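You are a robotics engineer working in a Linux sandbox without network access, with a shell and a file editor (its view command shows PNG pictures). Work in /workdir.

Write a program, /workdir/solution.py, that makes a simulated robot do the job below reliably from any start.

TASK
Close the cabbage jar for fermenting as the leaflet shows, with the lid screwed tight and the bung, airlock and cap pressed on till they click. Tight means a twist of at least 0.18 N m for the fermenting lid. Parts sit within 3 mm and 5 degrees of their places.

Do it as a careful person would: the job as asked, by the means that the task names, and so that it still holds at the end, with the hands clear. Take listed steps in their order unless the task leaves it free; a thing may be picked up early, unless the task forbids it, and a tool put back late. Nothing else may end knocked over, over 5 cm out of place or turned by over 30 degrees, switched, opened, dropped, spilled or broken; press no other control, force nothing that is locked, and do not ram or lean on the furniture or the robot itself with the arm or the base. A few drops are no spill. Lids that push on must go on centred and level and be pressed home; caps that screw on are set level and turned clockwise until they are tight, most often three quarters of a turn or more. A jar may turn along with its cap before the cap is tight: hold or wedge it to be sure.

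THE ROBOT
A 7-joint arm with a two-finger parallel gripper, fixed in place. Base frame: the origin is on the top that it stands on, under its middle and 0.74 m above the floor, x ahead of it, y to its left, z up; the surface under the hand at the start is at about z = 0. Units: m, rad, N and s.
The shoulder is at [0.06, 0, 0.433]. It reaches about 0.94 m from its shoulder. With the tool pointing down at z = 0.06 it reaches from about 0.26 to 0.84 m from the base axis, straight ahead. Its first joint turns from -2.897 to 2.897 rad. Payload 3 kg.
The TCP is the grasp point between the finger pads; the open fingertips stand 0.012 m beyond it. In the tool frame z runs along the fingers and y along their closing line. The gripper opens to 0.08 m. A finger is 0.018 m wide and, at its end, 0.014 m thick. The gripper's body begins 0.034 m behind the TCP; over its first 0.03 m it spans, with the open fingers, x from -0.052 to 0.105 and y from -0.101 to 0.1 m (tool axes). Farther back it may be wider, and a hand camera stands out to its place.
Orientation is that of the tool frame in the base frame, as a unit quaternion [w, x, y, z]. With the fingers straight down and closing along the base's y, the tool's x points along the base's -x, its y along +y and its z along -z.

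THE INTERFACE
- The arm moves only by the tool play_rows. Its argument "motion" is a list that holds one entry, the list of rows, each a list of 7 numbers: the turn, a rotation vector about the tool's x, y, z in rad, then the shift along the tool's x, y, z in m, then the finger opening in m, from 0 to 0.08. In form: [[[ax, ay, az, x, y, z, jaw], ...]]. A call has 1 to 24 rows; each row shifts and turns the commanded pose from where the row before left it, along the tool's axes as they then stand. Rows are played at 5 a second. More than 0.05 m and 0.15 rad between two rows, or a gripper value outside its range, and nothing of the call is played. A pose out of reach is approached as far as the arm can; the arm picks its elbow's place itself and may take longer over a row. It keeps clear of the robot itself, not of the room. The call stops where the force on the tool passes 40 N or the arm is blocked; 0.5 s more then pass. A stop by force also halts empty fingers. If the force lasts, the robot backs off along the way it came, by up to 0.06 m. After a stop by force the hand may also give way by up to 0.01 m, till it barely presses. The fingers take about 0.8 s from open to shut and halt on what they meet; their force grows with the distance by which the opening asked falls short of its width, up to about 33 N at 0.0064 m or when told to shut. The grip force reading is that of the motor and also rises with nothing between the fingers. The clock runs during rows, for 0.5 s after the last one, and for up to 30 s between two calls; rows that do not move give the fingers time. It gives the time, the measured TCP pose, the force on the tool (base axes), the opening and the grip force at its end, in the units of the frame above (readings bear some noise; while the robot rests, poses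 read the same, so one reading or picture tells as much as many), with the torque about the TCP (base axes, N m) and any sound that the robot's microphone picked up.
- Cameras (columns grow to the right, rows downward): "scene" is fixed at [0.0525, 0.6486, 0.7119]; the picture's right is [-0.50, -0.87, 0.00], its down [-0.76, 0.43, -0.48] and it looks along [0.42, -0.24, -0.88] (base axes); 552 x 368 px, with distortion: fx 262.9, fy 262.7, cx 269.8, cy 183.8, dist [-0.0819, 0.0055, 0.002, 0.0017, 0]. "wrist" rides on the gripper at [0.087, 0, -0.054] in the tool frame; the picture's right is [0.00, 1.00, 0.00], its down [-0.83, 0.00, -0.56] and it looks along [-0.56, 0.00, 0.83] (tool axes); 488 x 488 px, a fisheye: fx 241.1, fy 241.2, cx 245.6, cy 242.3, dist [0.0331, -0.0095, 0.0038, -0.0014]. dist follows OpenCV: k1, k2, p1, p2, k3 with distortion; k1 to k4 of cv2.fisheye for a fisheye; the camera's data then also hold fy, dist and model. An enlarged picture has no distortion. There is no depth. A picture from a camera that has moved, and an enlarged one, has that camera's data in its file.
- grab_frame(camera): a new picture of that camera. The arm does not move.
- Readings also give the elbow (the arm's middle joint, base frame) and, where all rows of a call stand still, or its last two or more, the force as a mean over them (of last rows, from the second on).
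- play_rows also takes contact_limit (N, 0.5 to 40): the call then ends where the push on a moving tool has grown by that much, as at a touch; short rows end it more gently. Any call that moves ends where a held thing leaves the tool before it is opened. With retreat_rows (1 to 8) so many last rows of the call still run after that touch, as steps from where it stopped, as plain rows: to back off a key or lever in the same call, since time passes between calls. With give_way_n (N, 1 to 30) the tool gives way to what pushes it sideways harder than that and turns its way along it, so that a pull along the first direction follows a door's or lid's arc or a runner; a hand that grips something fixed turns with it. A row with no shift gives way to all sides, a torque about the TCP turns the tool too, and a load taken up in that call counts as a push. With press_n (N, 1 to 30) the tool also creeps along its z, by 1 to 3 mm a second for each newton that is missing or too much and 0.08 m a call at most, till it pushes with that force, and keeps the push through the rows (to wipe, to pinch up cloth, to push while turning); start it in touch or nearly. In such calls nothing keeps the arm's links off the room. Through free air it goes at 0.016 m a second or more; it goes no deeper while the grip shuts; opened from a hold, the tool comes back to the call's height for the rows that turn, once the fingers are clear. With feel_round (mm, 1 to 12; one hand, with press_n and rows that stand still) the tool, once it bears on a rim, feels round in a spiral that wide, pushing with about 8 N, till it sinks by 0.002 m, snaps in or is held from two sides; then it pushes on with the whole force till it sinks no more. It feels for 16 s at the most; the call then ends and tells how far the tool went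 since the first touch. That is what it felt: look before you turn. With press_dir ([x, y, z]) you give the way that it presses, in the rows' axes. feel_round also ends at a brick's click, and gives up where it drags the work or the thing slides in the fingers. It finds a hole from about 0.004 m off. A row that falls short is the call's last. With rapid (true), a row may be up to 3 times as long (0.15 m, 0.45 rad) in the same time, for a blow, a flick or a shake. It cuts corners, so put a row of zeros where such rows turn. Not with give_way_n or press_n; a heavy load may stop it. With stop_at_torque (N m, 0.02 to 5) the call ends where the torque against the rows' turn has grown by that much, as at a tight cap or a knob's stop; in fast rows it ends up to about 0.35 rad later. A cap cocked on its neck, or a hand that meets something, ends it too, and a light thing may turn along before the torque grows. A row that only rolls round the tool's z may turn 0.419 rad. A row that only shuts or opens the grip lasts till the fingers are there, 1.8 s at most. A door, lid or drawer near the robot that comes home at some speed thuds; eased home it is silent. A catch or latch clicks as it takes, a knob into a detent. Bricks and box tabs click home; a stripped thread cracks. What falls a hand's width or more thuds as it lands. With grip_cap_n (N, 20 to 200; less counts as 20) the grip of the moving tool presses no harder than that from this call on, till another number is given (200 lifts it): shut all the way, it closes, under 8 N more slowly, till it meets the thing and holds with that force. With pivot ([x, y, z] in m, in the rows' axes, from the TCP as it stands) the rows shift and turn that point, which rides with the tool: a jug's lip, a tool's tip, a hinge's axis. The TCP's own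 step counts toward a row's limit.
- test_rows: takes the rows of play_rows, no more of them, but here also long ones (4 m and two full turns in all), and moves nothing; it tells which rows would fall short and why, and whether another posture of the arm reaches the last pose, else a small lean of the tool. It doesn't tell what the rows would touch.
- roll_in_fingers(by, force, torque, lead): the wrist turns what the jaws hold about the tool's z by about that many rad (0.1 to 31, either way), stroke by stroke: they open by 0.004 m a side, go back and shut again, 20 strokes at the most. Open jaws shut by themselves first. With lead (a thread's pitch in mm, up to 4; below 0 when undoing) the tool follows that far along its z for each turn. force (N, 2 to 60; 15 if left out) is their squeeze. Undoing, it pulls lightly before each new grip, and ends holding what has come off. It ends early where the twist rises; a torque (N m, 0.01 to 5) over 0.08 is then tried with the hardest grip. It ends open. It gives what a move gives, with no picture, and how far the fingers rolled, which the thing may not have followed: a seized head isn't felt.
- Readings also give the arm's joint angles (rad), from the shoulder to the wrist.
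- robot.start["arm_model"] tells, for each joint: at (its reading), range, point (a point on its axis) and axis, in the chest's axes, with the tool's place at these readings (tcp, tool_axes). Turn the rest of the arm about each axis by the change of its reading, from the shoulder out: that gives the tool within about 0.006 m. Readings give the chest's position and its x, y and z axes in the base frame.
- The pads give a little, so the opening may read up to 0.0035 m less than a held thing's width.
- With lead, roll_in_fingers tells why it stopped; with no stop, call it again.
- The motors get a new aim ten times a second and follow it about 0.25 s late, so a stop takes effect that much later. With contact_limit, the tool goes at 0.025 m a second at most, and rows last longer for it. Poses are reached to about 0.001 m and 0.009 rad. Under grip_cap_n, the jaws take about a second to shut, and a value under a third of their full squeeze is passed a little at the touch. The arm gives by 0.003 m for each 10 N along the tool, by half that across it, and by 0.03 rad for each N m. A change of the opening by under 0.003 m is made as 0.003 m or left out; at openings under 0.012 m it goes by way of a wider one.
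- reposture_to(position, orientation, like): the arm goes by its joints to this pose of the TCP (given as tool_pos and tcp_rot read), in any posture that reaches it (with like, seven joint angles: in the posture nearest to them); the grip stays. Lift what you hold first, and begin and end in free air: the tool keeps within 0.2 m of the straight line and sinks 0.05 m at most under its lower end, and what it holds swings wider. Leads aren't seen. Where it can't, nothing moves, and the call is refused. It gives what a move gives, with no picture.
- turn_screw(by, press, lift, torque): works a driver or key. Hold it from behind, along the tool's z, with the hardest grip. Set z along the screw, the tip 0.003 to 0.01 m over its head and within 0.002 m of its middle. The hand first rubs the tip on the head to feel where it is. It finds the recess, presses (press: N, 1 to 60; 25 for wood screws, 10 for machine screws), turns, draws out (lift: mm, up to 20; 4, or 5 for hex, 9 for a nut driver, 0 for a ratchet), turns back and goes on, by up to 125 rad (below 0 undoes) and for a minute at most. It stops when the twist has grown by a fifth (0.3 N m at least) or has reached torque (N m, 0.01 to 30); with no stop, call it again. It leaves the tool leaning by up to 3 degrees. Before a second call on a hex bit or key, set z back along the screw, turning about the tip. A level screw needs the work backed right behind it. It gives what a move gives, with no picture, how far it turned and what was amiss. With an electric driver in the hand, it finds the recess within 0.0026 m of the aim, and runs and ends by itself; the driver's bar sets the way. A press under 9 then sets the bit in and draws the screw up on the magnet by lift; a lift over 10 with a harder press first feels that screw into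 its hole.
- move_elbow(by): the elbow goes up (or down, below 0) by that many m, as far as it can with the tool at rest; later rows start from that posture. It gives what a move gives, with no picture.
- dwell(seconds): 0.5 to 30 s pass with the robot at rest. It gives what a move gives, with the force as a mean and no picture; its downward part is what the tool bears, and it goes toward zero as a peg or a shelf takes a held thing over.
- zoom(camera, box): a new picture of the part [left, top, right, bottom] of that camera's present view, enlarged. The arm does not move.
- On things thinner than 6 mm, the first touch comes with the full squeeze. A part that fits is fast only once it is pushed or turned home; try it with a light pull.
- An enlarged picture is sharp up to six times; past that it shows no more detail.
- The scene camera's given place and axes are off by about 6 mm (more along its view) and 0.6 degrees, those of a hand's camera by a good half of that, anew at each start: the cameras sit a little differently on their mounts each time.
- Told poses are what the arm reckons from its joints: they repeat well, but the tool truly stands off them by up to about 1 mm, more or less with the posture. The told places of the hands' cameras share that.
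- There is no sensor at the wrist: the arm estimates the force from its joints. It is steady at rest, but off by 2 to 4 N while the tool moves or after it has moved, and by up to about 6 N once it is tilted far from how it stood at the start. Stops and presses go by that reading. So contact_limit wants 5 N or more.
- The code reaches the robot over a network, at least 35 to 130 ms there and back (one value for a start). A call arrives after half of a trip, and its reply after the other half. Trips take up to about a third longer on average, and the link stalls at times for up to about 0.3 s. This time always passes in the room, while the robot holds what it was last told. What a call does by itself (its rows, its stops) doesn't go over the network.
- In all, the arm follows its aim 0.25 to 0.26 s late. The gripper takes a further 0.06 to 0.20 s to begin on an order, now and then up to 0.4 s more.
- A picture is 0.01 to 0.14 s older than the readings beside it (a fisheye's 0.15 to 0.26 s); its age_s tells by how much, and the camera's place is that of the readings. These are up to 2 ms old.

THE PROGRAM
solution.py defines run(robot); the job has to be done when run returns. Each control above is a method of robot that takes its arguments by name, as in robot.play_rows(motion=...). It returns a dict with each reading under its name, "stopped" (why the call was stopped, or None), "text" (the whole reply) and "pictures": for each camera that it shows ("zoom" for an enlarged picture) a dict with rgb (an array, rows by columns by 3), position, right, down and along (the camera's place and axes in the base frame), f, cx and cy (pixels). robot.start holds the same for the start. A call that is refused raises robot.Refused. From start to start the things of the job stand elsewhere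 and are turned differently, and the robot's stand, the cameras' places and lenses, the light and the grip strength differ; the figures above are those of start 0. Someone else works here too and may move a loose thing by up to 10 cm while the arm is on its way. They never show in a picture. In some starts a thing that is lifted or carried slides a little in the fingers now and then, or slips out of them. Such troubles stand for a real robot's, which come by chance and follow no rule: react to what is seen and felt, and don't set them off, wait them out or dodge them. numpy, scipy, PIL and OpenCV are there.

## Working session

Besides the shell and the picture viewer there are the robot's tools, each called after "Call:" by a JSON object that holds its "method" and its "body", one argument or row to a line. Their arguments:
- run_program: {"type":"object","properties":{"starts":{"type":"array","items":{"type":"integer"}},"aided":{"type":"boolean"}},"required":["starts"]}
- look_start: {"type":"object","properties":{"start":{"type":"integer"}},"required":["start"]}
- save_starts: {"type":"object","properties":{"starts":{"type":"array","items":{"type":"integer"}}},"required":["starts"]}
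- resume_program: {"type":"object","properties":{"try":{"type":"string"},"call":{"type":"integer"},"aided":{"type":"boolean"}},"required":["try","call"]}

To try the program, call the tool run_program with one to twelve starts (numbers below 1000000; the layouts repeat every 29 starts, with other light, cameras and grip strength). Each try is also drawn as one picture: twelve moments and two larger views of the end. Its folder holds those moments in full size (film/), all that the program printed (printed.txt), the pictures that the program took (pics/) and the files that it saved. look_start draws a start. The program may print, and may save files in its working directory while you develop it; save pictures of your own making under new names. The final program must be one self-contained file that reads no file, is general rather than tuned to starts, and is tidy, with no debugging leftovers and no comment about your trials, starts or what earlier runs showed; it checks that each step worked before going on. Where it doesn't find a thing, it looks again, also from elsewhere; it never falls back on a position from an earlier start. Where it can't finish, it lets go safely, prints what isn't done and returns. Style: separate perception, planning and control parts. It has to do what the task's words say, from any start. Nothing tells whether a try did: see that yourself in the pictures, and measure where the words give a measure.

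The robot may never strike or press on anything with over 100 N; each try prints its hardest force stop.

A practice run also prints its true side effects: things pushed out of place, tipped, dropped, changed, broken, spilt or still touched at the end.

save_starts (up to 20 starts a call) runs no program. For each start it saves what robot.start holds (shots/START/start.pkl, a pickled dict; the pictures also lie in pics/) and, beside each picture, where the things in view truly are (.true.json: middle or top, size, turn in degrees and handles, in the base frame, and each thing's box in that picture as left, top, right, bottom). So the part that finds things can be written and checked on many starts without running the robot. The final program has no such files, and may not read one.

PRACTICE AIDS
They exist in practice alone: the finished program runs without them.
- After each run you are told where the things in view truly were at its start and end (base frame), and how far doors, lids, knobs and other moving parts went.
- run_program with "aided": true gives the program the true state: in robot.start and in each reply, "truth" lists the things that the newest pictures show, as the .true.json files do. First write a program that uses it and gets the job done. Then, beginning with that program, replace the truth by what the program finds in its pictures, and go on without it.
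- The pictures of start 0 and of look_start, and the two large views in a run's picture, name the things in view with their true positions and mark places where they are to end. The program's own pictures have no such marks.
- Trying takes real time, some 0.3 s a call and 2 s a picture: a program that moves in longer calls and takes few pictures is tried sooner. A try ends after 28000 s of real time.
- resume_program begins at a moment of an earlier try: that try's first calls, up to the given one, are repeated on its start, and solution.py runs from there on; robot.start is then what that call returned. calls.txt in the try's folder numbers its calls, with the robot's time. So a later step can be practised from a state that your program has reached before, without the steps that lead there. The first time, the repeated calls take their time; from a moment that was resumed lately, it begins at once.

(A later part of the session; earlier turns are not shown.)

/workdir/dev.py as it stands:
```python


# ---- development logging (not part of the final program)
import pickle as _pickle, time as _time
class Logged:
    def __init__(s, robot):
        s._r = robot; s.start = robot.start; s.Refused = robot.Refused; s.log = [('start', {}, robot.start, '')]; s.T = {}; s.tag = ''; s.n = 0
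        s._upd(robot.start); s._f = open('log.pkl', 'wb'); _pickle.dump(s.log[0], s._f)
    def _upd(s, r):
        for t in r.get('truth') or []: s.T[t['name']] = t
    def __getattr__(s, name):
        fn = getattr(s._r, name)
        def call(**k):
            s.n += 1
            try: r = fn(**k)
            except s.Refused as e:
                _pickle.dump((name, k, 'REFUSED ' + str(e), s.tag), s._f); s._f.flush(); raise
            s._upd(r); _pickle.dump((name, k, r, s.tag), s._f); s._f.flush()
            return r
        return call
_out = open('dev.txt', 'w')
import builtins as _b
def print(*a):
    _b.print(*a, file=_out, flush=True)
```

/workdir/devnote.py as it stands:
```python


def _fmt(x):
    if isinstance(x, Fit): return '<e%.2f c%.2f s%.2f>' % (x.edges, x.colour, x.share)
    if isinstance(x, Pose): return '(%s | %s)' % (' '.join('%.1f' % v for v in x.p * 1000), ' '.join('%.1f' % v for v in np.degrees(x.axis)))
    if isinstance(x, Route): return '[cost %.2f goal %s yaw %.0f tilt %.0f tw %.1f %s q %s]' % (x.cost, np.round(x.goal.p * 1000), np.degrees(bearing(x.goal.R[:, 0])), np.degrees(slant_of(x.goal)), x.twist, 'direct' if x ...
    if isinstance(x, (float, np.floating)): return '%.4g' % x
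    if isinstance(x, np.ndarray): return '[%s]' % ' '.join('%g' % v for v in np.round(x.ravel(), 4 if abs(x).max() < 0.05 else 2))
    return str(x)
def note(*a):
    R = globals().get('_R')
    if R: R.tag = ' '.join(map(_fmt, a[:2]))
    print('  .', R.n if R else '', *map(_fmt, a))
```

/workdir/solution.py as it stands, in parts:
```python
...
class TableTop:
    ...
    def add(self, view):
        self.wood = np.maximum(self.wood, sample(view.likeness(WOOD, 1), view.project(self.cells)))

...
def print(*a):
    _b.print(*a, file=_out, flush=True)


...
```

```bash
cd /workdir && cat src/21_find.py
```

```text
def best(fits, least):
    """The fit with the highest score, if that is at least the given one."""
    return max((fit for fit in fits if fit.score >= least), key=lambda fit: fit.score, default=None)


def find_holder(view):
    """The jar's holder, sought around every patch of shredded cabbage."""
    fits = []
    for place, _ in blobs(view, KRAUT, 0.08, 0.008, wood_around=0):
        for yaw in np.arange(4) * np.pi / 8:
            guess = Pose(flat(place), turn(Z * yaw))
            fits.append(match([view], HOLDER, guess, on_table(0.012, 0.15), screens=GLASS.at(guess)))
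    return best([fit for fit in fits if fit.share > 0.25], 0.42)


def sighting(view, shape, guess, spread, **options):
    """A shape's outline, the pixels where the view shows it, and their weights; or None."""
    fit = match([view], shape, guess, spread, **options)
    if fit.edges < 0.5:
        return None
    outline = Outline(view, shape, fit.pose, options.get("screens", ()))
    offset, contrast = view.find_edges(outline.pixels, outline.normals, 2)
    return outline, outline.pixels + offset[:, None] * outline.normals, np.clip(contrast / 8, 0, 1)


def calibrate(holder, holder_views, open_hand_views):
    """Fits the hand camera's mounting error and the holder's pose together, to the holder from
    different sides and to the finger pads. Returns the holder's pose, or None if they disagree."""
    far = [sighting(view, HOLDER, holder, (0.006, 0.006, 0.004, 0.015, 0.015, 0.03), screens=GLASS.at(holder))
           for view in holder_views]
    near = [sighting(view.unscreened(), OPEN_PADS, view.tool, (0.003, 0.003, 0.005, 0.01, 0.01, 0.01), axes=view.told.R)
            for view in open_hand_views]
    far, near = list(filter(None, far)), list(filter(None, near))
    if len(far) < 2 or not near:
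        return None
    spread = np.r_[0.003, 0.003, 0.005, [0.006] * 3, 0.02, 0.02, 0.001, 0.1]

    def holder_at(state):
        return holder.turned(Z * state[9]) + state[6:9]

    def misses(state, sightings):
        return np.concatenate([
            ((outline.view.project(pose @ outline.points, state[:6]) - seen) * outline.normals).sum(1) * weight
            for outline, seen, weight in sightings
            for pose in [holder_at(state) if sightings is far else outline.view.tool]])

    state = least_squares(lambda s: np.r_[misses(s * spread, far), misses(s * spread, near), 0.5 * s],
                          np.zeros(10), loss="soft_l1", f_scale=0.5).x * spread
    note("calibrated", len(far), len(near), [np.median(abs(misses(state, group))) for group in (far, near)])
    if max(np.median(abs(misses(state, group))) for group in (far, near)) > 0.8:
        return None
    holder_views[0].camera.error = state[:6]
    return holder_at(state)


def is_round(lean):
    """Whether a part at this lean looks the same from all sides."""
    return np.sin(lean) < 0.3


def seeker(view, part, pose, spread, screens):
    """A matcher for a part that has slid on the table by about spread."""
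    yaw_spread = 0 if is_round(pose.lean) else min(0.3, 60 * spread)
    return Matcher([view], part.shape, pose, on_table(spread, yaw_spread), pivot=part.middle(pose), screens=screens)


def follow(view, part, pose, spread, screens=()):
    """Finds a part on the table again, within about spread of where it was."""
    return seeker(view, part, pose, spread, screens).search().refine().result()


def patch_height(part, lean):
    """How high over the table the middle of a resting part's patch of colour lies."""
    height = part.middle(part.resting(np.zeros(3), lean))[2]
    return min(height, 0.017) if is_round(lean) else height


def fit_rests(view, part, place, level, rests, screens, yaw=0.0):
    """Fits of a part that shows at a place, for each of the given ways of resting on a top at that level."""
    fits = []
    for lean, _ in rests:
        rise = patch_height(part, lean)
        spot = view.eye + (place - view.eye) * (level + rise - view.eye[2]) / (place[2] - view.eye[2]) - Z * rise
        yaws = (0.0,) if is_round(lean) else yaw + np.arange(8) * np.pi / 4
        seekers = [seeker(view, part, part.resting(spot, lean, angle), 0.2 * part.radius + 0.004, screens).search()
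                   for angle in yaws]
        fits += [matcher.refine().result() for matcher in sorted(seekers, key=lambda matcher: -matcher.merit)[:3]]
    return fits


def rated(view, part, pose, screens):
    """How well a part fits at a pose, allowing for small errors in the camera's place."""
    slack = (0.001, 0.001, 0.001, 0.015, 0.015, 0.015)
    fit = Matcher([view], part.shape, pose, slack, pivot=part.middle(pose), screens=screens).refine().result()
    return replace(fit, pose=pose)


def find_part(view, part, rests, screens, level):
    """Every place where the view seems to show the part: on the table, or on a top at a higher level."""
    area = 0.0022 if part is AIRLOCK else np.pi * (part.radius ** 2 - 0.6 * part.offset ** 2)
    rise = patch_height(part, rests[0][0])
    fits = [best(fit_rests(view, part, place, level, rests, screens, yaw), 0.45)
            for place, yaw in blobs(view, part.shape.colour, level + rise, area, wood_around=0.0 if level else 0.3)
            if view.shows(place, screens) and (not level or distance(screens, place - Z * (rise + 0.001)) < 0)]
    return [fit for fit in fits if fit and fit.share > 0.4]


def right_face(view, pose):
    """The seal's pose, turned over if need be: only its foot shows a dark groove between two bright rims."""
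    facing = unit(view.eye - SEAL.middle(pose)) @ pose.axis
    rings = pose @ (Z * SEAL.height * (facing > 0)
                    + mm(35.2, 38.7, 42.2)[:, None, None] * heading(np.arange(60) * np.pi / 30))
    inner, middle, outer = sample(view.tint[..., 0] + view.tint[..., 2], view.project(rings))
    darker = ((inner + outer) / 2 - middle)[view.shows(rings[1])]
    note("groove", np.median(darker), facing)
    if abs(facing) < 0.35 or (np.mean(darker > 0.25) > 0.5) == (facing < 0):
        return pose
    return SEAL.resting(SEAL.spot(pose), np.pi - pose.lean, bearing(-pose.axis) * (not is_round(pose.lean)))


def find_block(view):
    """The drying block, sought around every small dark spot that could be one of its holes."""
    fits = []
    for place, _ in blobs(view, SHADOW, 0.022, 0.00015):
        for yaw in np.arange(16) * np.pi / 8:
            guess = Pose(flat(place) + 0.035 * heading(yaw), turn(Z * yaw))
            fits.append(Matcher([view], BLOCK, guess, on_table(0.001, 0.12), pivot=place).search())
    fits = sorted(fits, key=lambda matcher: -matcher.merit)[:3]
    fits = [matcher.refine().result() for matcher in fits]
    return next((fit.pose for fit in fits if fit.share > 0.6 and fit.edges > 0.9), None)


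class TableTop:
    """A plan of the places where some view showed bare wood."""

    CELL, HALF = 0.01, 110

    def __init__(self):
        ticks = np.arange(-self.HALF, self.HALF + 1) * self.CELL
        self.cells = np.stack([*np.meshgrid(ticks, ticks), np.zeros((len(ticks),) * 2)], -1)
        self.wood = np.zeros(self.cells.shape[:2], np.float32)

    def add(self, view):
        self.wood = np.maximum(self.wood, sample(view.likeness(WOOD, 1), view.project(self.cells)))

    def _read(self, plan, points):
        return sample(plan, points[..., :2] / self.CELL + self.HALF)

    def bare(self, points):
        return self._read(self.wood, points)

    def room(self, points):
        """The distance from each point to the nearest place that was not seen bare."""
        return self._read(np.float32(ndimage.distance_transform_edt(self.wood > 0.4) * self.CELL), points)

    def edge(self, place, way):
        """A pose on the edge of the table that lies roughly this way from a place; x points outwards."""
        cells, marks = self.cells[self.wood > 0.5] - place, np.arange(0, 0.4, self.CELL)
        yaws = bearing(way) + np.linspace(-0.6, 0.6, 61)
        counts = np.array([np.histogram(cells @ heading(yaw), marks)[0] for yaw in yaws], float)
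        drops = ndimage.correlate1d(counts, (1, 1, 1, -1, -1, -1), mode="nearest")
        i, j = np.unravel_index(drops.argmax(), drops.shape)
        return Pose(place + marks[j] * heading(yaws[i]), turn(Z * yaws[i]))

    def doubt_reader(self):
        """A function that gives 1 for low points over wide patches that were not seen bare."""
        covered = ndimage.binary_opening(self.wood < 0.4, np.ones((8, 8)))
        plan = ndimage.binary_dilation(covered, iterations=3).astype(np.float32)
        return lambda points: self._read(plan, points) * (points[..., 2] < 0.16)


def find_leaflet(views, table):
    """The leaflet: paper colour on its face, no wood under it, and wood around its foot."""
    across, up = np.meshgrid(np.linspace(-0.19, 0.19, 7), np.linspace(0.05, 0.95, 4))
    face = np.stack([across, 0.0965 * (up - 1), 0.265 * up], -1).reshape(-1, 3)
    ends = [(side * 0.23, y, 0) for side in (-1, 1) for y in (-0.08, -0.04, 0, 0.04)]
    apron = np.r_[[(x, -0.115, 0) for x in across[0]], ends]

    def score(states):
        axes = turn(states[:, 2:] * Z).transpose(0, 2, 1)
        on_face, around = (points @ axes + flat(states)[:, None] for points in (face, apron))
        paper, count = 0, 8
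        for view in views:
            pixels = view.project(on_face)
            paper = paper + sample(view.likeness(LEAFLET.colour, 2) - view.likeness(WOOD, 2), pixels).sum(1)
            count = count + view.contains(pixels).sum(1)
        return 0.5 * paper / count + table.bare(around).mean(1) - table.bare(flat(on_face)).mean(1)

    random = np.random.default_rng(0)
    states = random.uniform((-0.9, -0.9, -np.pi), (0.9, 0.9, np.pi), (150000, 3))
    foot, front = flat(states), 0.13 * heading(states[:, 2] - np.pi / 2)
    states = states[(table.bare(foot + front) > 0.5) & (table.bare(foot + 0.5 * front) < 0.5)]
    for step in 0.03 * 0.6 ** np.arange(6):
        if not len(states):
            return None
        states = states[np.argsort(-score(states))[:20]]
        states = np.r_[states, np.repeat(states, 40, 0) + random.normal(size=(40 * len(states), 3)) * (step, step, 4 * step)]
    state = states[score(states).argmax()]
    guess = Pose(flat(state), turn(Z * state[2]))
    fits = [match([view], LEAFLET, guess, on_table(0.008, 0.03)) for view in views]
    fit = best([fit for fit in fits if fit.share > 0.4], 0.35)
    return fit.pose if fit else guess if score(state[None])[0] > 0.7 else None


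def find_clutter(view, table, shape):
    """The bowl by its level rim, or the head of cabbage by a rim that faces the eye."""
    radius, _, height = shape.lines[0][0][0]
    face = turned_shape([(-1, 0, 1000 * radius)], [(1000 * radius, 0)], shape.colour)
    places = table.cells[::2, ::2][ndimage.maximum_filter(table.wood, 11)[::2, ::2] > 0.5] + Z * height
    sight = unit(view.eye - places)
    axes = turn(unit(np.cross(Z, sight)) * np.arccos(sight[:, 2:]) * (shape is CABBAGE))
    ring = face.lines[0][0][::3] @ axes.transpose(0, 2, 1)
    score = sum(weight * sample(view.likeness(shape.colour, 1), view.project(places[:, None] + size * ring)).mean(1)
                for size, weight in ((0.4, 1), (0.85, 1), (1.2, -1)))
    score *= view.shows(places) & (sight[:, 2] > 0.45)
    fits = [match([view], face, Pose(places[i], axes[i]), on_table(0.015)) for i in np.argsort(-score)[:2]]
    return best([fit for fit in fits if fit.share > 0.6 and fit.edges > 0.55], 0.47)


def find_in_hand(view, part, hold, gripped):
    """The tool's pose in the frame of the part between its fingers, or None if the part is gone.
    The bung shrinks in the grip, which must not be taken for distance."""
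    tool, sway, squashed = view.tool, 0.04 if part.offset else 0.01, gripped and part is BUNG
    spread = (0.0003 if squashed else 0.003, 0.0005 if gripped else 0.002, 0.003, sway, 0.08, sway)
    fits = {scale: match([view], part.shape.narrowed(scale), tool @ hold.inverse(), spread, axes=tool.R, pivot=tool.p)
            for scale in ((1.0, 0.96, 0.92) if squashed else (1.0,))}
    fit = fits[max(fits, key=lambda scale: fits[scale].edges + scale / 2)]
    note("in hand", part.name, fit, "shift", (tool.local(fit.pose.p) - hold.inverse().p) * 1000, "turn", np.degrees(turn_vector(tool.R.T @ fit.pose.R @ hold.R)))
    return fit.pose.inverse() @ tool if fit.edges > 0.45 else None


def find_on_jar(views, part, seat):
    """The pose of a part at or somewhat above its seat, from views from different sides."""
    spread = (0.0012, 0.0012, 0.0012, 0.02, 0.02, 0)
    fit = match(views, part.shape, seat, spread)
    note("on jar", part.name, fit, seat.inverse() @ fit.pose)
    if fit.score < 0.6:
        rises = np.arange(0.006, part.mouth - part.seat + 0.006, 0.006)
        fit = best([match(views, part.shape, seat + Z * rise, (0.0036, 0.0036, 0.0036, sway, sway, 0))
                    for rise in rises for sway in (0.06, 0.25)], fit.score + 0.08) or fit
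        note("on jar, wider", part.name, fit, seat.inverse() @ fit.pose)
    return fit.pose if fit.edges > 0.4 and fit.colour > 0.15 else None


class World:
    """What is known about the things on the table."""

    def __init__(self):
        self.holder = self.neck = self.leaflet = self.block = self.wall = None
        self.clutter = {}  # the fit from the nearest view, for the bowl and the cabbage
        self.loose, self.last_seen, self.fitted = {}, {}, {}
        self.mistakes = {part: [] for part in PARTS}  # poses at which a part was thought to be, in vain
        self.table = TableTop()

    def fixtures(self):
        placed = [(LEAFLET, self.leaflet), (BLOCK, self.block), (HOLDER, self.holder), (WALL, self.wall)]
        placed += [(shape, Pose(flat(fit.pose.p))) for shape, fit in self.clutter.items()]
        return STAND + [solid for shape, pose in placed if pose for solid in shape.at(pose)]

    def jar(self):
        stack = [solid for part, pose in self.fitted.items() for solid in part.shape.at(pose)]
        return GLASS.at(self.holder) + stack if self.holder else []

    def obstacles(self, but=None):
        return self.fixtures() + [solid for part, pose in self.loose.items() if part is not but
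                                  for solid in part.shape.at(pose)]

    def screens(self):
        return self.fixtures() + self.jar()

    def levels(self):
        """The heights of the tops that a falling part can land on."""
        lid = [LID.seat + solid.pose.p[2] + solid.half[2] for solid in LID.shape.solids[::2]]
        return [0.0, 0.022, 0.03, 0.1] + lid * (LID in self.fitted)

    def forget(self, part):
        self.mistakes[part].append(self.loose.pop(part))

    def seat(self, part):
        """Where the part belongs: upright, on the axis of the part that carries it."""
        below = self.fitted.get(part.base)
        place = below @ (Z * part.base.height) if below else self.neck.p
        return Pose(place).at_height(part.seat)

    def see_neck(self, views):
        """Measures the jar's own axis; the jar has some play in its holder."""
        guess = Pose(flat(self.holder.p))
        fit = match(views, NECK, guess, (0.001, 0.001, 0.0005, 0, 0, 0))
        note("neck", fit, guess.inverse() @ fit.pose)
        self.neck = fit.pose if fit.edges > 0.35 else self.neck or guess

    def centred(self, part):
        """Whether a part on the jar stands upright on its axis, at most its play too high."""
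        pose, seat = self.fitted[part], self.seat(part)
        return norm(flat(pose.p - seat.p)) < part.slack and pose.lean < 0.06 and pose.p[2] - seat.p[2] < part.play

    def seated(self, part):
        return self.centred(part) and self.fitted[part].p[2] < part.seat + 0.0025

    def study(self, views, wanted):
        """Takes in wide views: drops what is no longer in its place, and seeks what is missing.
        Returns whether any part or obstacle turned out to be elsewhere."""
        before = [*self.loose.values(), *(fit.pose for fit in self.clutter.values())]
        for view in views:
            self.table.add(view)
            self._verify(view)
        self._seek_fixtures(views)
        for part in wanted:
            rests, levels = (part.rests, self.levels()) if part in self.last_seen else (part.rests[:1], [0.0])
            pose = self.loose.get(part) or self._locate(views, part, rests, levels)
            if pose:
                self.loose[part] = self.last_seen[part] = pose
        return before != [*self.loose.values(), *(fit.pose for fit in self.clutter.values())]

    def _seek_fixtures(self, views):
        self.leaflet = self.leaflet or find_leaflet(views, self.table)
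        if self.leaflet:
            place, across = self.leaflet.p, self.leaflet.R[:, 1]
            self.wall = self.table.edge(place, across * np.sign(across @ (place - self.holder.p)))
        for view in views:
            self.block = self.block or find_block(view)
            for shape in (BOWL, CABBAGE):
                fit, known = find_clutter(view, self.table, shape), self.clutter.get(shape)
                if fit and (not known or fit.pixel < 0.8 * known.pixel):
                    note("clutter", shape is CABBAGE, fit, fit.pose)
                    self.clutter[shape] = fit

    def _locate(self, views, part, rests, levels):
        """The pose where the views best agree that the part rests, or None."""
        def same(a, b):
            return norm(a.p - b.p) < 0.02 and abs(a.lean - b.lean) < 0.1

        screens, others, places = self.screens(), self.obstacles(but=part), []
        fits = [fit for view in views for level in levels for fit in find_part(view, part, rests, screens, level)]
        for fit in sorted(fits, key=lambda fit: fit.pixel):
            if distance(others, part.middle(fit.pose)) > 0 and not any(same(fit.pose, other.pose) for other in places):
                places.append(fit)
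        for fit in places:
            seen = [fit] + [follow(view, part, fit.pose, 0.006, screens) for view in views
                            if view.shows(part.middle(fit.pose), screens)]
            fit.edges, fit.colour = np.average([(other.edges, other.colour) for other in seen], 0,
                                               [other.share / other.pixel for other in seen])
            fit.edges -= 0.2 * sum(same(fit.pose, mistake) for mistake in self.mistakes[part])
        fit = best(places, 0.48)
        note("located", part.name, fit, fit and fit.pose, len(places))
        return fit and fit.pose

    def _verify(self, view):
        for part, pose in list(self.loose.items()):
            screens = self.obstacles(but=part) + self.jar()
            if view.pixel_size(pose.p) < 0.0026 and Outline(view, part.shape, pose, screens).share > 0.8:
                fit = follow(view, part, pose, 0.003, screens)
                if fit.score < 0.35:
                    note("gone", part.name, fit)
                    self.forget(part)

    def look_again(self, view, part):
        """The exact pose of a loose part from a close view, or None if it is no longer there."""
        pose, screens = self.loose[part], self.screens()
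        same = follow(view, part, pose, 0.005, screens)
        spot = part.spot(same.pose)
        others = fit_rests(view, part, spot + Z * patch_height(part, pose.lean), spot[2], part.rests, screens)
        same, *others = (rated(view, part, fit.pose, screens) for fit in [same] + others)
        note("close look", part.name, same, *["%.1f" % fit.pose.lean + _fmt(fit) for fit in others if fit.score > 0.5])
        fit = best(others, same.score + 0.03) or same
        if fit.edges < 0.6:
            return self.forget(part)
        self.loose[part] = right_face(view, fit.pose) if part is SEAL else fit.pose
        return self.loose[part]
```

```bash
cd /workdir && cat src/30_kin.py src/31_plan.py
```

```text
# ======================================================================================
# Planning
# ======================================================================================

class Kinematics:
    """Forward and inverse kinematics from the arm model, for many postures at once."""

    JOINT_MARGIN = 0.06
    EXTRA_BEND = 0.13  # of the elbow; the arm makes up for this much by swinging the elbow out

    def __init__(self, start):
        model = start["arm_model"]
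        chest = Pose(start["chest position"], np.transpose(start["chest axes"]))
        self.rest = np.array(model["at"])
        self.low, self.high = np.transpose(model["range"])
        self.high[3] += self.EXTRA_BEND
        self.points = chest @ np.array(model["point"])
        self.axes = unit(np.array(model["axis"]) @ chest.R.T)
        tool_axes = Rotation.from_matrix(np.transpose(model["tool_axes"])).as_matrix()
        self.tool = chest @ Pose(model["tcp"], tool_axes)
        self.cross = np.array([np.cross(np.eye(3), axis) for axis in self.axes])
        self.foot = flat(self.points[0])

    def chain(self, q):
        """Joint places (n, 7, 3), joint axes (n, 7, 3), TCP places and tool axes."""
        q = np.atleast_2d(q)
        R = np.broadcast_to(np.eye(3), (len(q), 3, 3))
        shift = np.zeros((len(q), 3))
        places, axes = [], []
        for j, K in enumerate(self.cross):
            place = shift + R @ self.points[j]
            places.append(place)
            axes.append(R @ self.axes[j])
            angle = (q[:, j] - self.rest[j])[:, None, None]
            R = R @ (np.eye(3) + np.sin(angle) * K + (1 - np.cos(angle)) * (K @ K))
            shift = place - R @ self.points[j]
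        return np.stack(places, 1), np.stack(axes, 1), shift + R @ self.tool.p, R @ self.tool.R

    def pose(self, q):
        _, _, p, R = self.chain(q)
        return Pose(p[0], R[0])

    def solve(self, p, R, seed, rounds=40):
        """Postures near the seeds that reach the poses (p, R), and which of them do."""
        low, high = self.low + self.JOINT_MARGIN, self.high - self.JOINT_MARGIN
        q = np.clip(np.atleast_2d(seed), low, high)
        p, R = np.broadcast_to(p, (len(q), 3)), np.broadcast_to(R, (len(q), 3, 3))
        reached = np.zeros(len(q), bool)
        for _ in range(rounds):
            todo = np.flatnonzero(~reached)
            if not len(todo):
                break
            places, axes, tcp, tool = self.chain(q[todo])
            error = np.c_[p[todo] - tcp, 0.3 * turn_vector(R[todo] @ tool.transpose(0, 2, 1))]
            reached[todo] = norm(error) < 3e-4
            columns = np.concatenate([np.cross(axes, tcp[:, None] - places), 0.3 * axes], 2)
            for _ in range(2):
                normal = columns.transpose(0, 2, 1) @ columns + 2e-4 * np.eye(6)
                step = (columns @ np.linalg.solve(normal, error[..., None]))[..., 0]
                stuck = ((q[todo] <= low) & (step < 0)) | ((q[todo] >= high) & (step > 0))
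                if not stuck.any():
                    break
                columns = columns * ~stuck[..., None]
            step *= np.minimum(1, 0.4 / np.maximum(abs(step).max(1), 1e-9))[:, None]
            q[todo] = np.clip(q[todo] + step, low, high)
        return q, reached

    def seeds(self, p, R, swivel=0.0):
        """Elbow-up postures from which to solve for the poses; swivel leans the elbow."""
        p, R = np.atleast_2d(p), np.reshape(R, (-1, 3, 3))
        wrist = p - WRIST * R[:, :, 2] - self.foot
        reach = norm(flat(wrist))
        q = np.zeros((len(p), 7))
        q[:, 0] = bearing(wrist) - swivel
        q[:, 1] = np.interp(reach, (0.2, 0.5, 0.8), (-0.3, 0.4, 1.1))
        q[:, 2] = swivel
        q[:, 3] = np.interp(reach, (0.2, 0.5, 0.8), (2.8, 2.1, 0.8))
        q[:, 5] = np.interp(reach, (0.2, 0.5, 0.8), (0.3, 0.7, 1.2))
        left = self.chain(q)[3].transpose(0, 2, 1) @ R
        roll = np.arctan2(left[:, 1, 0] - left[:, 0, 1], left[:, 0, 0] + left[:, 1, 1])
        middle = (self.low[6] + self.high[6]) / 2
        q[:, 6] = middle + wrap(roll - middle)
        return q

    @staticmethod
    def facing_forward(path):
        """The same arm shapes with the shoulder turned half round, if it ends facing backwards."""
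        if abs(path[-1, 2]) < np.pi / 2:
            return path
        twin = path * (1, -1, 1, 1, 1, 1, 1)
        twin[:, [0, 2]] -= np.pi * np.sign(path[-1, [0, 2]])
        return twin

    def winds_up(self, path):
        """Whether the elbow has to swing out while the upper arm passes the upright; the shoulder then spins."""
        return path[:, 3].max() > self.high[3] - self.EXTRA_BEND - 0.02 and path[:, 1].max() > -0.12

    def slack(self, q):
        """How far the nearest joint is from its limit."""
        return np.minimum(q - self.low, self.high - q).min(-1)


@dataclass
class Route:
    """A way down to a goal at one orientation: from top, at carrying height, by way of near."""
    goal: Pose
    lead: np.ndarray            # from the goal to near
    opening: float              # of the fingers
    cost: float = 0.0
    twist: float = 0.0          # the hand can turn this far clockwise about the upright at the goal
    direct: bool = True         # a part taken this way can go on the jar without a new grip
    gap: float = 0.0            # between the hand at the goal and the nearest obstacle
    rise: np.ndarray = None     # from near to top
    path: np.ndarray = None     # the joint angles at each of the stations

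    @property
    def near(self):
        return self.goal + self.lead

    def stations(self):
        """Poses along the way, from the far end of the twist up to the top."""
        return ([self.goal.turned(-Z * angle) for angle in np.linspace(self.twist, 0, 1 + int(2.2 * abs(self.twist)))[:-1]]
                + [self.goal + self.lead * share for share in (0, 0.33, 0.67, 1)]
                + [self.near + self.rise * share for share in (0.15, 0.3, 0.5, 0.75, 1)])


@functools.lru_cache
def hand_points(opening):
    return np.concatenate([solid.skin(0.012) for solid in HAND_BODY]
                          + [solid.skin(0.005) for solid in fingers(opening)])


def load_points(part, hold):
    """Points on a held part, in the tool frame; hold is the tool's pose in the part's frame."""
    return hold.local(np.concatenate([solid.skin(0.008) for solid in part.shape.solids]))


def clearance(points, solids):
    """The least distance from some points to some solids, counted up to 0.05."""
    middle = (points.min(0) + points.max(0)) / 2
    reach = norm(points - middle).max() + 0.05
    return min([0.05] + [solid.distance(points).min() for solid in solids if solid.distance(middle) < reach])


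def slant_of(hold):
    """The tilt of the hand on a part that stands upright; positive with the camera lifted."""
    return np.arctan2(hold.R[2, 0], -hold.R[2, 2])


def fingertip_drop(tilt):
    return 0.012 * np.cos(tilt) + 0.009 * abs(np.sin(tilt))


def hand_drop(tilt):
    """How far below the TCP the lowest point of the tilted hand is."""
    x, _, z = hand_points(0.08).T
    return (np.multiply.outer(np.cos(tilt), z) - np.multiply.outer(np.sin(tilt), x)).max(-1)


YAWS = np.arange(24) * np.pi / 12
TILTS = (0.0, 0.1, -0.1, 0.2, -0.2, 0.3, -0.3, 0.4, -0.4, 0.52, -0.52, 0.7, -0.7, 0.85, 1.0)
RELEASE_TILTS = np.arange(-0.7, 1.41, 0.02)
RELEASE_HEIGHTS = np.maximum(hand_drop(RELEASE_TILTS) + 0.003, 0.1 - WRIST * np.cos(RELEASE_TILTS))  # hand and wrist


def grip_height(part, tilt):
    """How far above the foot of an upright part the TCP takes it."""
    return max(part.grip, part.floor + fingertip_drop(tilt) + 0.001)


@functools.lru_cache
def standing_grips(part):
    """Grips on an upright part: the tool's pose in the part's frame, the opening on the way, and a cost."""
    return [(Pose(R=turn(Z * yaw)) @ Pose((0, offset, grip_height(part, tilt)), hand_down(0.0, tilt)),
             part.width + 0.016, 0.8 * abs(tilt))
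            for yaw, tilt, offset in itertools.product(YAWS, TILTS, {part.offset, -part.offset})]


@functools.lru_cache
def any_grips(part, lean, fine=False):
    """The same for a part at any lean; best across its axis, else askew. The fine choice is for tight corners."""
    yaws = np.arange(72) * np.pi / 36 if fine else YAWS
    tilts = np.arange(-0.5, 1.35, 0.1) if fine else (-0.52, -0.43, -0.35, -0.18, 0, 0.18, 0.35, 0.6, 0.7, 0.8, 0.9, 1)
    pose, grips = part.resting(np.zeros(3), lean), []
    skin = pose @ np.concatenate([solid.skin(0.002) for solid in part.shape.solids])
    for yaw, tilt, along, offset in itertools.product(
            yaws, tilts, (part.grip, 0.67 * part.height, 0.5 * part.height, 0.15 * part.height), {part.offset, -part.offset}):
        skew = abs(np.sin(yaw) * np.sin(lean))
        if skew > 0.1 and (tilt > 0.65 or along == part.grip) and not fine:
            continue
        tool = Pose(pose @ (Z * along), hand_down(yaw, tilt)) @ Pose(Y * offset)
        lowest = hand_drop(tilt) + 0.0035 + 0.021 * (part is AIRLOCK and skew > 0.9)
        tool = tool.at_height(max(tool.p[2], lowest))
        x, y, z = tool.local(skin).T
        between = y[(abs(x) < 0.01) & (z < 0.013) & (abs(y) < 0.05)]
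        on_pads = y[(abs(x) < 0.008) & (abs(z) < 0.007) & (abs(y) < 0.05)]
        if len(on_pads) and 0.9 * part.width < np.ptp(between) < min(0.071, np.ptp(on_pads) / 0.85 + 0.001):
            grips.append((pose.inverse() @ tool @ Pose(Y * (between.min() + between.max()) / 2),
                          round(min(np.ptp(between) + 0.015, 0.08), 3),
                          0.4 * abs(tilt) + 2.5 * skew ** 2 + 20 * abs(along - 0.65 * part.height)))
    return grips


@dataclass
class Release:
    """How a held part is let go on the table."""
    rank: int       # of the rest that it then takes, among the part's rests
    risk: float     # 0 if it is set right into that rest, 1 if it only just falls into it
    tilt: float     # of the hand
    height: float   # of the TCP


def best_release(part, hold):
    """The release that brings a held part into the best rest that the tilt of the hand allows."""
    up = np.stack([np.sin(RELEASE_TILTS), 0 * RELEASE_TILTS, -np.cos(RELEASE_TILTS)], 1)
    held = hold.inverse()
    leans = np.arccos(np.clip(up @ held.axis, -1, 1))
    touching = part.foot_height(leans) - up @ held.p
    heights = np.maximum(touching, RELEASE_HEIGHTS)
    for rank, (lean, tolerance) in enumerate(part.rests):
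        risks = (abs(leans - lean) / tolerance) ** 2 + ((heights - touching) / 0.012) ** 2
        i = (risks + 0.01 * abs(RELEASE_TILTS)).argmin()
        if risks[i] < 1 or rank == len(part.rests) - 1:
            return Release(rank, risks[i], RELEASE_TILTS[i], heights[i])


def settled(part, pose):
    """The pose that a part comes to rest in when it is let go."""
    lean, _ = min(part.rests, key=lambda rest: abs(pose.lean - rest[0]) / rest[1])
    return part.resting(flat(part.middle(pose)), lean, bearing(pose.axis) * (not is_round(lean)))


class Planner:
    """Chooses how the hand gets to things without touching anything else."""

    CARRY_HEIGHT = 0.33    # clears everything on the table
    CLUTTER_HEIGHT = 0.14  # only the leaflet and the jar stand higher
    LEAST_GAP = 0.002
    SHOULDER_ROOM = 0.285  # the wrist stays this far from the shoulder
    NEW_GRIP_COST = 2.5

    def __init__(self, kinematics, world):
        self.kinematics, self.world = kinematics, world
        self.jar_routes = {}  # the best route to the jar for each kind of hold
        self.mishaps = []  # goals of routes on which something went wrong

    def routes(self, wishes, avoid, graze=(), load=np.zeros((0, 3))):
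        """Yields the routes among wishes that the arm can take, best first.

        Hand and load keep well clear of the solids in avoid; the hand may pass close to graze.
        """
        doubt, passed = self.world.table.doubt_reader(), []
        for route in wishes:
            points = route.goal @ hand_points(route.opening)
            if points[:, 2].min() < self.LEAST_GAP or clearance(points, graze) < self.LEAST_GAP / 2:
                continue
            route.gap = clearance(points, avoid)
            if route.gap >= self.LEAST_GAP:
                route.cost += 0.016 / (route.gap + 0.003) + 6 * doubt(points).mean()
                route.cost += sum(np.all(np.less(route.goal.gap(goal), (0.04, 0.6))) for goal in self.mishaps)
                passed += self._rises(route, np.r_[hand_points(route.opening), load])
        tight = []
        for route in self._reachable(passed):
            hand, gap = hand_points(route.opening), self._arm_gap(route.path, [*avoid, *graze])
            if gap > 0 and all(clearance(pose @ np.r_[hand, load], avoid) >= self.LEAST_GAP
                               and clearance(pose @ hand, graze) >= self.LEAST_GAP / 2 for pose in route.stations()):
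                if gap > 0.01:
                    yield route
                else:
                    tight.append(route)
        yield from tight

    def _rises(self, route, points):
        """The route with its ways up to carrying height, out or in to where the wrist is at ease."""
        lift = self.CARRY_HEIGHT - (route.near @ points)[:, 2].min()
        if lift <= 0:
            return [replace(route, rise=np.zeros(3))]
        wrist = flat(route.near.p - WRIST * route.near.axis - self.kinematics.foot)
        shift = np.clip(norm(wrist), 0.345, 0.74) - norm(wrist)
        ways = [(1, 0)] + [(1.8, 0), (2.2, 0.8), (2.2, -0.8)] * bool(shift > 0.03)
        return [replace(route, cost=route.cost + 0.2 * (stretch - 1),
                        rise=Z * lift + stretch * shift * heading(bearing(wrist) + swing)) for stretch, swing in ways]

    def _reachable(self, routes):
        """The routes that some posture can follow all the way, best first."""
        if not routes:
            return []
        swivels = np.repeat((0.0, 0.7, -0.7), len(routes))
        stations = [route.stations() for route in routes] * 3
        places = np.array([[pose.p for pose in poses] for poses in stations])
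        axes = np.array([[pose.R for pose in poses] for poses in stations])
        postures = np.zeros((*places.shape[:2], 7))
        alive = np.arange(len(places))
        q = self.kinematics.seeds(places[:, 0], axes[:, 0], swivels)
        for k in range(places.shape[1]):
            solved, reached = self.kinematics.solve(places[alive, k], axes[alive, k], q, 25 if k else 40)
            reached &= (abs(solved - q).max(1) < 0.8) | (k == 0)
            alive, q = alive[reached], solved[reached]
            postures[alive, k] = q
        found = []
        for i in alive:
            route, path = routes[i % len(routes)], self.kinematics.facing_forward(postures[i])
            slack = self.kinematics.slack(path).min()
            if slack > 0.03:
                cost = route.cost + 0.06 / min(slack, 0.5) + 0.4 * abs(path[:, 2]).max()
                cost += 3 * self.kinematics.winds_up(path)
                found.append(replace(route, cost=cost, path=path))
        return sorted(found, key=lambda route: route.cost)

    def _arm_gap(self, postures, solids):
        """How far the elbow, forearm and wrist keep from some solids, the table and the shoulder."""
        joints, axes, tcp, tool = self.kinematics.chain(postures)
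        elbow, wrist, flange = joints[:, 3], joints[:, 4], joints[:, 6]
        solids = [solid for solid in solids if solid not in PEDESTAL]
        balls = [(elbow + share * (wrist - elbow), 0.085) for share in (0.25, 0.5, 0.75, 1)]
        balls += [(joints[:, 2], 0.11), (elbow, 0.11)]
        balls += [(wrist + 0.085 * axes[:, 5] - back * axes[:, 4], 0.068) for back in (0, 0.1)]
        balls += [(flange - back * axes[:, 6], 0.055) for back in (0.06, 0.12)]
        gaps = [np.minimum(distance(solids, centres), centres[:, 2]).min() - radius for centres, radius in balls]
        return min(*gaps, norm(tcp - WRIST * tool[:, :, 2] - joints[:, 0]).min() - self.SHOULDER_ROOM)

    def _gaps(self, posture, points):
        """The room around some points of the tool, and that around the arm."""
        points, solids = self.kinematics.pose(posture) @ points, self.world.screens()
        room = min(clearance(points, solids), points[:, 2].min() - self.CLUTTER_HEIGHT)
        return np.array([room, self._arm_gap(posture, solids)])

    def _passes(self, start, end, points, needed):
        """Whether the needed gaps are kept on the way from one posture to another."""
        way = np.linspace(start, end, 3 + int(abs(end - start).max() / 0.06))
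        return all((self._gaps(q, points) > needed).all() for first in range(4) for q in way[first::4])

    def crossing(self, old, new, points):
        """The lowest stations of two routes between which the hand can swing over directly, counted from the top."""
        exits, entries = ([k for k in range(-5, 0) if self._gaps(route.path[k], points)[0] > 0.045]
                          for route in (old, new))
        pairs = sorted(itertools.product(exits, entries),
                       key=lambda pair: old.stations()[pair[0]].p[2] + new.stations()[pair[1]].p[2])
        return next(((i, k) for i, k in pairs if self._passes(old.path[i], new.path[k], points, (0.038, 0))), (-1, -1))

    def transit(self, start, end, points):
        """Hops (pose, posture) from one posture to another that keep the arm and points of the tool clear."""
        needed = 0.7 * np.min([(0.045, 0.01), self._gaps(start, points), self._gaps(end, points)], 0) - (0, 0.015)
        here, middle, there = (self.kinematics.pose(q) for q in np.linspace(start, end, 3))
        height, outward = max(here.p[2], there.p[2]), unit(flat(middle.p - self.kinematics.foot))
        vias = [(middle.at_height(height + lift) + outward * shift, (start + end) / 2)
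                for lift, shift in ((0.04, 0), (0.04, 0.1), (0.04, -0.1), (0.14, 0.05), (0.1, 0.2))]
        vias += [(here.at_height(height), start)]
        solved = (self.kinematics.solve(pose.p, pose.R, seed) for pose, seed in vias)
        for way in itertools.chain([(start, end)], ((start, via[0], end) for via, reached in solved if reached[0])):
            legs = list(zip(way, way[1:]))
            if all(self._passes(*leg, points, needed) for leg in legs):
                hops = [q for a, b in legs for q in np.linspace(a, b, 2 + int(abs(b - a)[:6].max() / 1.1))[1:]]
                return [(self.kinematics.pose(q), q) for q in hops]
        return None

    def _outlooks(self, wishes):
        """Routes to poses from which to take a picture, given as (pose, cost)."""
        routes = [Route(pose, np.zeros(3), 0.08, cost) for pose, cost in wishes]
        return self.routes(routes, self.world.obstacles() + self.world.jar())

    def over_table(self, azimuth, radius, inward=False):
        """Outlooks over a stretch of the table, looking away from the robot or back at it."""
        yaw, tilt = (azimuth + 0.5, -0.1) if inward else (azimuth + np.pi, 0.22)
        place = self.kinematics.foot + Z * 0.4
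        return self._outlooks([(Pose(place + heading(azimuth) * (radius + shift), hand_down(yaw + swing, tilt)),
                                10 * abs(shift) + abs(swing))
                               for shift in (0, 0.08, -0.06) for swing in (0, -1.0)])

    def over_jar(self, side):
        """Outlooks that see the jar across a corner of its holder; side counts quarter turns."""
        away = flat(self.world.holder.p - self.kinematics.foot)
        corner = bearing(self.world.holder.R[:, 0]) + np.pi / 4
        corner += np.pi / 2 * np.round(wrap(bearing(-away) + 0.1 - corner) / (np.pi / 2))
        place = self.world.holder.p + Z * (self.CARRY_HEIGHT + 0.013)
        return self._outlooks([(Pose(place + unit(away) * shift, hand_down(corner + side * np.pi / 2)), 12 * shift)
                               for shift in np.arange(0, 0.17, 0.02)])

    def to_jar(self, part, hold):
        """Routes that bring a held part to its seat."""
        seat = self.world.seat(part) + Z * part.drop
        lead = Z * (part.mouth + 0.016 - seat.p[2])
        for twist in part.twist:
            wishes = [Route(seat @ Pose(R=turn(Z * yaw)) @ hold, lead, part.width + part.ease, twist=twist)
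                      for yaw in YAWS]
            yield from self.routes(wishes, self.world.obstacles(but=part), self.world.jar(), load_points(part, hold))

    def to_part(self, part, pose, regrips=np.inf):
        """Routes to grip a loose part, best those that let it go straight on the jar.
        Grips that would need more than the given number of new grips are left out."""
        grips = any_grips(part, round(pose.lean, 3)) if pose.lean > 0.3 else standing_grips(part)
        rated = [(grip, self._hold_cost(part, grip[0])) for grip in grips]
        return self._to_grips(part, pose, [entry for entry in rated if entry[1] < self.NEW_GRIP_COST * (regrips + 1)])

    def to_cornered(self, part, pose):
        """Routes to any grip that gets a part out of a tight corner."""
        grips = any_grips(part, round(pose.lean, 3), fine=True)
        yield from self._to_grips(part, pose, [(grip, self._regrip_cost(part, grip[0])) for grip in grips])

    def _to_grips(self, part, pose, rated_grips):
        wishes, screens = [], self.world.screens()
        for (hold, opening, cost), hold_cost in rated_grips:
            goal = pose @ hold
            route = Route(goal, -0.055 * goal.axis, opening, cost + hold_cost, direct=hold_cost < self.NEW_GRIP_COST)
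            eye = route.near @ CAMERA.p
            route.cost += 1.5 * any(solid.hides(part.middle(pose), eye) for solid in screens)
            wishes.append(route)
        avoid, graze = self.world.obstacles(but=part), part.shape.at(pose)
        (graze if part.spot(pose)[2] > 0.12 else avoid).extend(self.world.jar())
        return self.routes(wishes, avoid, graze)

    @staticmethod
    def _kind(part, hold):
        return part, round(slant_of(hold), 2), *(hold.p @ hold.R * (1, 0, 1)).round(3)

    def rule_out(self, part, hold):
        """Notes that the arm found no way to the jar with this kind of hold."""
        self.jar_routes[self._kind(part, hold)] = None

    def _hold_cost(self, part, hold):
        """How awkward it is to get a part on the jar when it is held this way."""
        off_best = abs(slant_of(hold) - part.slant)
        if abs(hold.R[2, 1]) < 0.05 and off_best < (0.25 if part.slant else 0.45) and hold.p[2] > part.grip - 0.002:
            kind = self._kind(part, hold)
            if kind not in self.jar_routes:
                self.jar_routes[kind] = next(self.to_jar(part, hold), None)
            if self.jar_routes[kind]:
                return min(4 * off_best + 0.5 * self.jar_routes[kind].cost, self.NEW_GRIP_COST - 0.5)
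        return self._regrip_cost(part, hold)

    def _regrip_cost(self, part, hold):
        release = best_release(part, hold)
        return self.NEW_GRIP_COST * (1 + release.rank + 0.8 * release.risk)

    def to_fitted(self, part, pose):
        """Routes to take a new grip from above on a part that stands on the jar."""
        lead = Z * max(0.045, part.mouth + 0.016 - part.seat)
        for twist in part.twist:
            wishes = [Route(pose @ hold, lead, part.width + part.ease, 5 * cost, twist)
                      for hold, _, cost in standing_grips(part) if hold.lean > np.pi - 0.45]
            yield from self.routes(wishes, self.world.obstacles(but=part), self.world.jar())

    def to_table(self, part, hold, opening):
        """Routes that set a held part down on bare wood, as nearly upright as can be,
        at a place where it can then be gripped better."""
        release, others = best_release(part, hold), self.world.obstacles(but=part) + self.world.jar()
        spots = np.array([flat(self.world.holder.p) + reach * heading(yaw)
                          for reach in (0.17, 0.22, 0.27, 0.32) for yaw in YAWS])
        room = np.minimum(self.world.table.room(spots) + 0.03, distance(others, spots + Z * 0.02))
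        costs = 8 * abs(norm(spots - self.kinematics.foot) - 0.5) - 20 * np.minimum(room, 0.14)
        for spot in spots[[i for i in np.argsort(costs) if room[i] > part.radius + 0.04][:6]]:
            goals = [Pose(spot + Z * release.height, hand_down(yaw, release.tilt)) for yaw in YAWS]
            goals = [goal + flat(spot - part.middle(goal @ hold.inverse())) for goal in goals]
            wishes, found = [Route(goal, 0.015 * Z - 0.04 * goal.axis, opening) for goal in goals], []
            for route in self.routes(wishes, others, (), load_points(part, hold)):
                rest = settled(part, route.goal @ hold.inverse())
                if all(route.goal is not other.goal for other, _ in found):
                    found.append((route, next(self.to_part(part, rest, release.rank), None)))
                if is_round(rest.lean):
                    break
            found = [(route.cost + again.cost, route) for route, again in found if again]
            yield from (route for _, route in sorted(found, key=lambda entry: entry[0])[:3])
```

```bash
cd /workdir && cat src/40_arm.py; cat build.sh strip.py
```

```text
# ======================================================================================
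# Control
# ======================================================================================

class Arm:
    """The robot's motion calls, in terms of poses. Every move starts from the measured pose."""

    GIVE = 0.0003  # of the arm along the tool, for each newton

    def __init__(self, robot):
        self.robot, self.reading = robot, robot.start
        self.jaw = 0.08          # the opening that the rows ask for
        self.clicked = False     # a snap was heard, and no pop after it
        self.slipped = False     # since the last grip, the robot has told of a thing leaving the fingers
        self.at_rest = True
        self.lag = np.zeros(3)   # how far the last short move ended from its goal
        self.trim = Pose()       # from the reading to the pose that the latest picture gave

    @property
    def _told(self):
        quaternion = np.roll(self.reading["tcp_rot"], -1)
        return Pose(self.reading["tool_pos"], Rotation.from_quat(quaternion).as_matrix())

    @property
    def pose(self):
        return self._told @ self.trim

    def align(self, pose):
        """Takes a better value for the present pose."""
        self.trim = self._told.inverse() @ pose

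    @property
    def joints(self):
        return np.array(self.reading["joint angles"])

    @property
    def opening(self):
        return self.reading["opening"]

    @property
    def pull(self):
        """The downward force on the tool."""
        return -self.reading["wrist_force"][2]

    def _read(self, reply, watch_load=True):
        self.reading, self.at_rest, self.lag = reply, False, np.zeros(3)
        for sound in re.findall("snap|click|pop", str(reply.get("heard"))):
            self.clicked = sound != "pop"
        if watch_load and "left the tool" in (reply["stopped"] or ""):
            self.slipped = True
            raise Trouble("it slipped out of the fingers")
        return reply["stopped"]

    def _row(self, start, end):
        return [*turn_vector(start.R.T @ end.R).tolist(), *start.local(end.p).tolist(), float(self.jaw)]

    def _rows_through(self, poses):
        return [self._row(*pair) for pair in zip([self.pose] + poses, poses)]

    def _rows(self, goal, step):
        start = self.pose + -self.lag / 2
        shift, angle = start.gap(goal)
        shares = np.linspace(0, 1, 2 + int(max(shift / step, angle / 0.14)))
        poses = [start.towards(goal, share) for share in shares]
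        return [self._row(*pair) for pair in zip(poses, poses[1:])]

    def _still(self, count):
        return [self._row(Pose(), Pose())] * count

    def _play(self, rows, **options):
        """Plays rows; returns why they were stopped, if they were."""
        for first in range(0, len(rows), 24):
            stopped = self._read(self.robot.play_rows(motion=[rows[first:first + 24]], **options))
            if stopped:
                return stopped
        return None

    def rest(self):
        if not self.at_rest:
            self._read(self.robot.dwell(seconds=0.5))
            self.at_rest = True

    def can_follow(self, poses):
        text = self.robot.test_rows(motion=[self._rows_through(poses)])["text"]
        if "every row is in reach" not in text: note("test_rows", text)
        return "every row is in reach" in text

    def jump(self, pose, posture):
        """Goes by the joints, through free air. Returns False if the robot finds no way."""
        try:
            stopped = self._read(self.robot.reposture_to(
                position=pose.p.tolist(), like=posture.tolist(),
                orientation=np.roll(Rotation.from_matrix(pose.R).as_quat(), 1).tolist()))
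        except self.robot.Refused as e:
            note("refused", pose.p, str(e))
            return False
        if stopped:
            raise Trouble(f"the arm stopped on its way ({stopped})")
        return True

    def move(self, goal, step=0.03):
        short = self.pose.gap(goal)[0] < 0.005
        stopped = self._play(self._rows(goal, step))
        if stopped or self.pose.gap(goal)[0] > 0.01:
            raise Trouble(f"the hand did not get where it was sent ({stopped or 'out of reach'})")
        self.lag = (self.pose.p - goal.p) * short

    def settle(self, goal):
        """Moves, and corrects what a press or the friction of the joints leaves over."""
        for _ in range(6):
            self.move(goal)
            if self.pose.gap(goal)[0] < 0.0005:
                return

    def feel(self, goal, limit, step=0.01):
        """Moves slowly until the goal or a touch. Returns whether it was stopped."""
        return bool(self._play(self._rows(goal, step), contact_limit=limit))

    def grip(self, opening):
        """Opens or shuts the fingers. A soft thing that gives in the grip is not a slip."""
        self.jaw, self.slipped = opening, False
        for _ in range(2):
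            if not self._read(self.robot.play_rows(motion=[self._still(1)]), watch_load=False):
                return

    def press(self, force):
        self._play(self._still(8), press_n=force, press_dir=(-self.pose.R[2]).tolist())

    def ease_off(self):
        """Lets a press fade, and takes back the depth by which the arm's aim still lies under the tool."""
        self.press(4)
        self._play([self._row(self.pose, self.pose + Z * max(0.0, -self.pull) * self.GIVE)])

    def twist(self, poses, torque):
        """Goes through poses until the torque grows by so much. Returns why it was stopped; empty if it was not."""
        return self._play(self._rows_through(poses), stop_at_torque=torque) or ""

    def sweep(self, poses):
        if self._play(self._rows_through(poses)):
            raise Trouble("the hand touched something as it turned")


class Eyes:
    """Takes pictures and wraps them as views."""

    def __init__(self, robot, arm):
        self.robot, self.arm = robot, arm
        self.cameras = {"wrist": Camera(), "scene": Camera()}
        self.first = {name: self._wide_view(name, robot.start["pictures"][name]) for name in self.cameras}

    def _view(self, name, picture):
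        body = HAND_BODY[:2] if name == "wrist" else HAND_BODY
        hand = [solid.moved(self.arm.pose) for solid in body + fingers(self.arm.opening)]
        view = View(picture, self.cameras[name], hand)
        if name == "wrist":
            self.arm.align(view.tool)
        return view

    def _wide_view(self, name, picture):
        view = self._view(name, picture)
        view.learn_wood()
        return view

    def wide(self, name="wrist"):
        self.arm.rest()
        return self._wide_view(name, self.robot.grab_frame(camera=name)["pictures"][name])

    def close(self, point, radius):
        """An enlarged view from the hand of everything within radius of a point."""
        self.arm.rest()
        lens = copy.copy(self.first["wrist"])
        lens.told = self.arm.pose @ CAMERA
        half = np.clip(radius / lens.pixel_size(point), lens.size[0] / 12, lens.size[0] / 3)
        middle = np.clip(lens.project(point), half, lens.size - half)
        box = np.r_[middle - half, middle + half].round().astype(int).tolist()
        return self._view("wrist", self.robot.zoom(camera="wrist", box=box)["pictures"]["zoom"])
#!/bin/bash
cd /workdir
if [ "$1" = final ]; then python strip.py > solution.py; else cat src/*.py dev.py devnote.py $1 devrun.py > solution.py; fi
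python -c "import solution"
import re,glob
s=''.join(open(f).read() for f in sorted(glob.glob('/workdir/src/*.py')))
out=[]
for l in s.split('\n'):
    t=l.strip()
    if t.startswith('note(') or re.match(r'if .*: note\(',t): continue
    out.append(l.replace(' as e:',':'))
s='\n'.join(out)
assert 'note(' not in s
print(s,end='')
```

```bash
cd /workdir && ./build.sh final && awk 'length>120 {print FILENAME": "FNR": "length": "$0}' solution.py; wc -l solution.py; python - <<'E'
import ast,re,collections
s=open('/workdir/solution.py').read()
t=ast.parse(s)
defs=set()
for n in ast.walk(t):
    if isinstance(n,(ast.FunctionDef,ast.ClassDef)): defs.add(n.name)
    if isinstance(n,ast.Name) and isinstance(n.ctx,ast.Store): defs.add(n.id)
    if isinstance(n,ast.Attribute) and isinstance(n.ctx,ast.Store): defs.add(n.attr)
    if isinstance(n,ast.arg): defs.add(n.arg)
for d in sorted(defs):
    c=len(re.findall(r'\b'+d+r'\b',s))
    if c<2: print("once:",d)
# locals unused within a function
for f in ast.walk(t):
    if isinstance(f,ast.FunctionDef):
        st=set(n.id for n in ast.walk(f) if isinstance(n,ast.Name) and isinstance(n.ctx,ast.Store))|set(a.arg for a in f.args.args)
        ld=set(n.id for n in ast.walk(f) if isinstance(n,ast.Name) and isinstance(n.ctx,ast.Load))
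        u=st-ld-{'_','self'}
        if u: print(f.name,u)
E
```

```text
solution.py: 900: 125:         states = np.r_[states, np.repeat(states, 40, 0) + random.normal(size=(40 * len(states), 3)) * (step, step, 4 * step)]
solution.py: 1188: 123:         return ([self.goal.turned(-Z * angle) for angle in np.linspace(self.twist, 0, 1 + int(2.2 * abs(self.twist)))[:-1]]
solution.py: 1253: 126:             yaws, tilts, (part.grip, 0.67 * part.height, 0.5 * part.height, 0.15 * part.height), {part.offset, -part.offset}):
solution.py: 1810: 123:                 route = self.enter(itertools.chain(self.planner.to_part(part, pose), self.planner.to_cornered(part, pose)))
2160 solution.py
once: __add__
once: __matmul__
once: run
```

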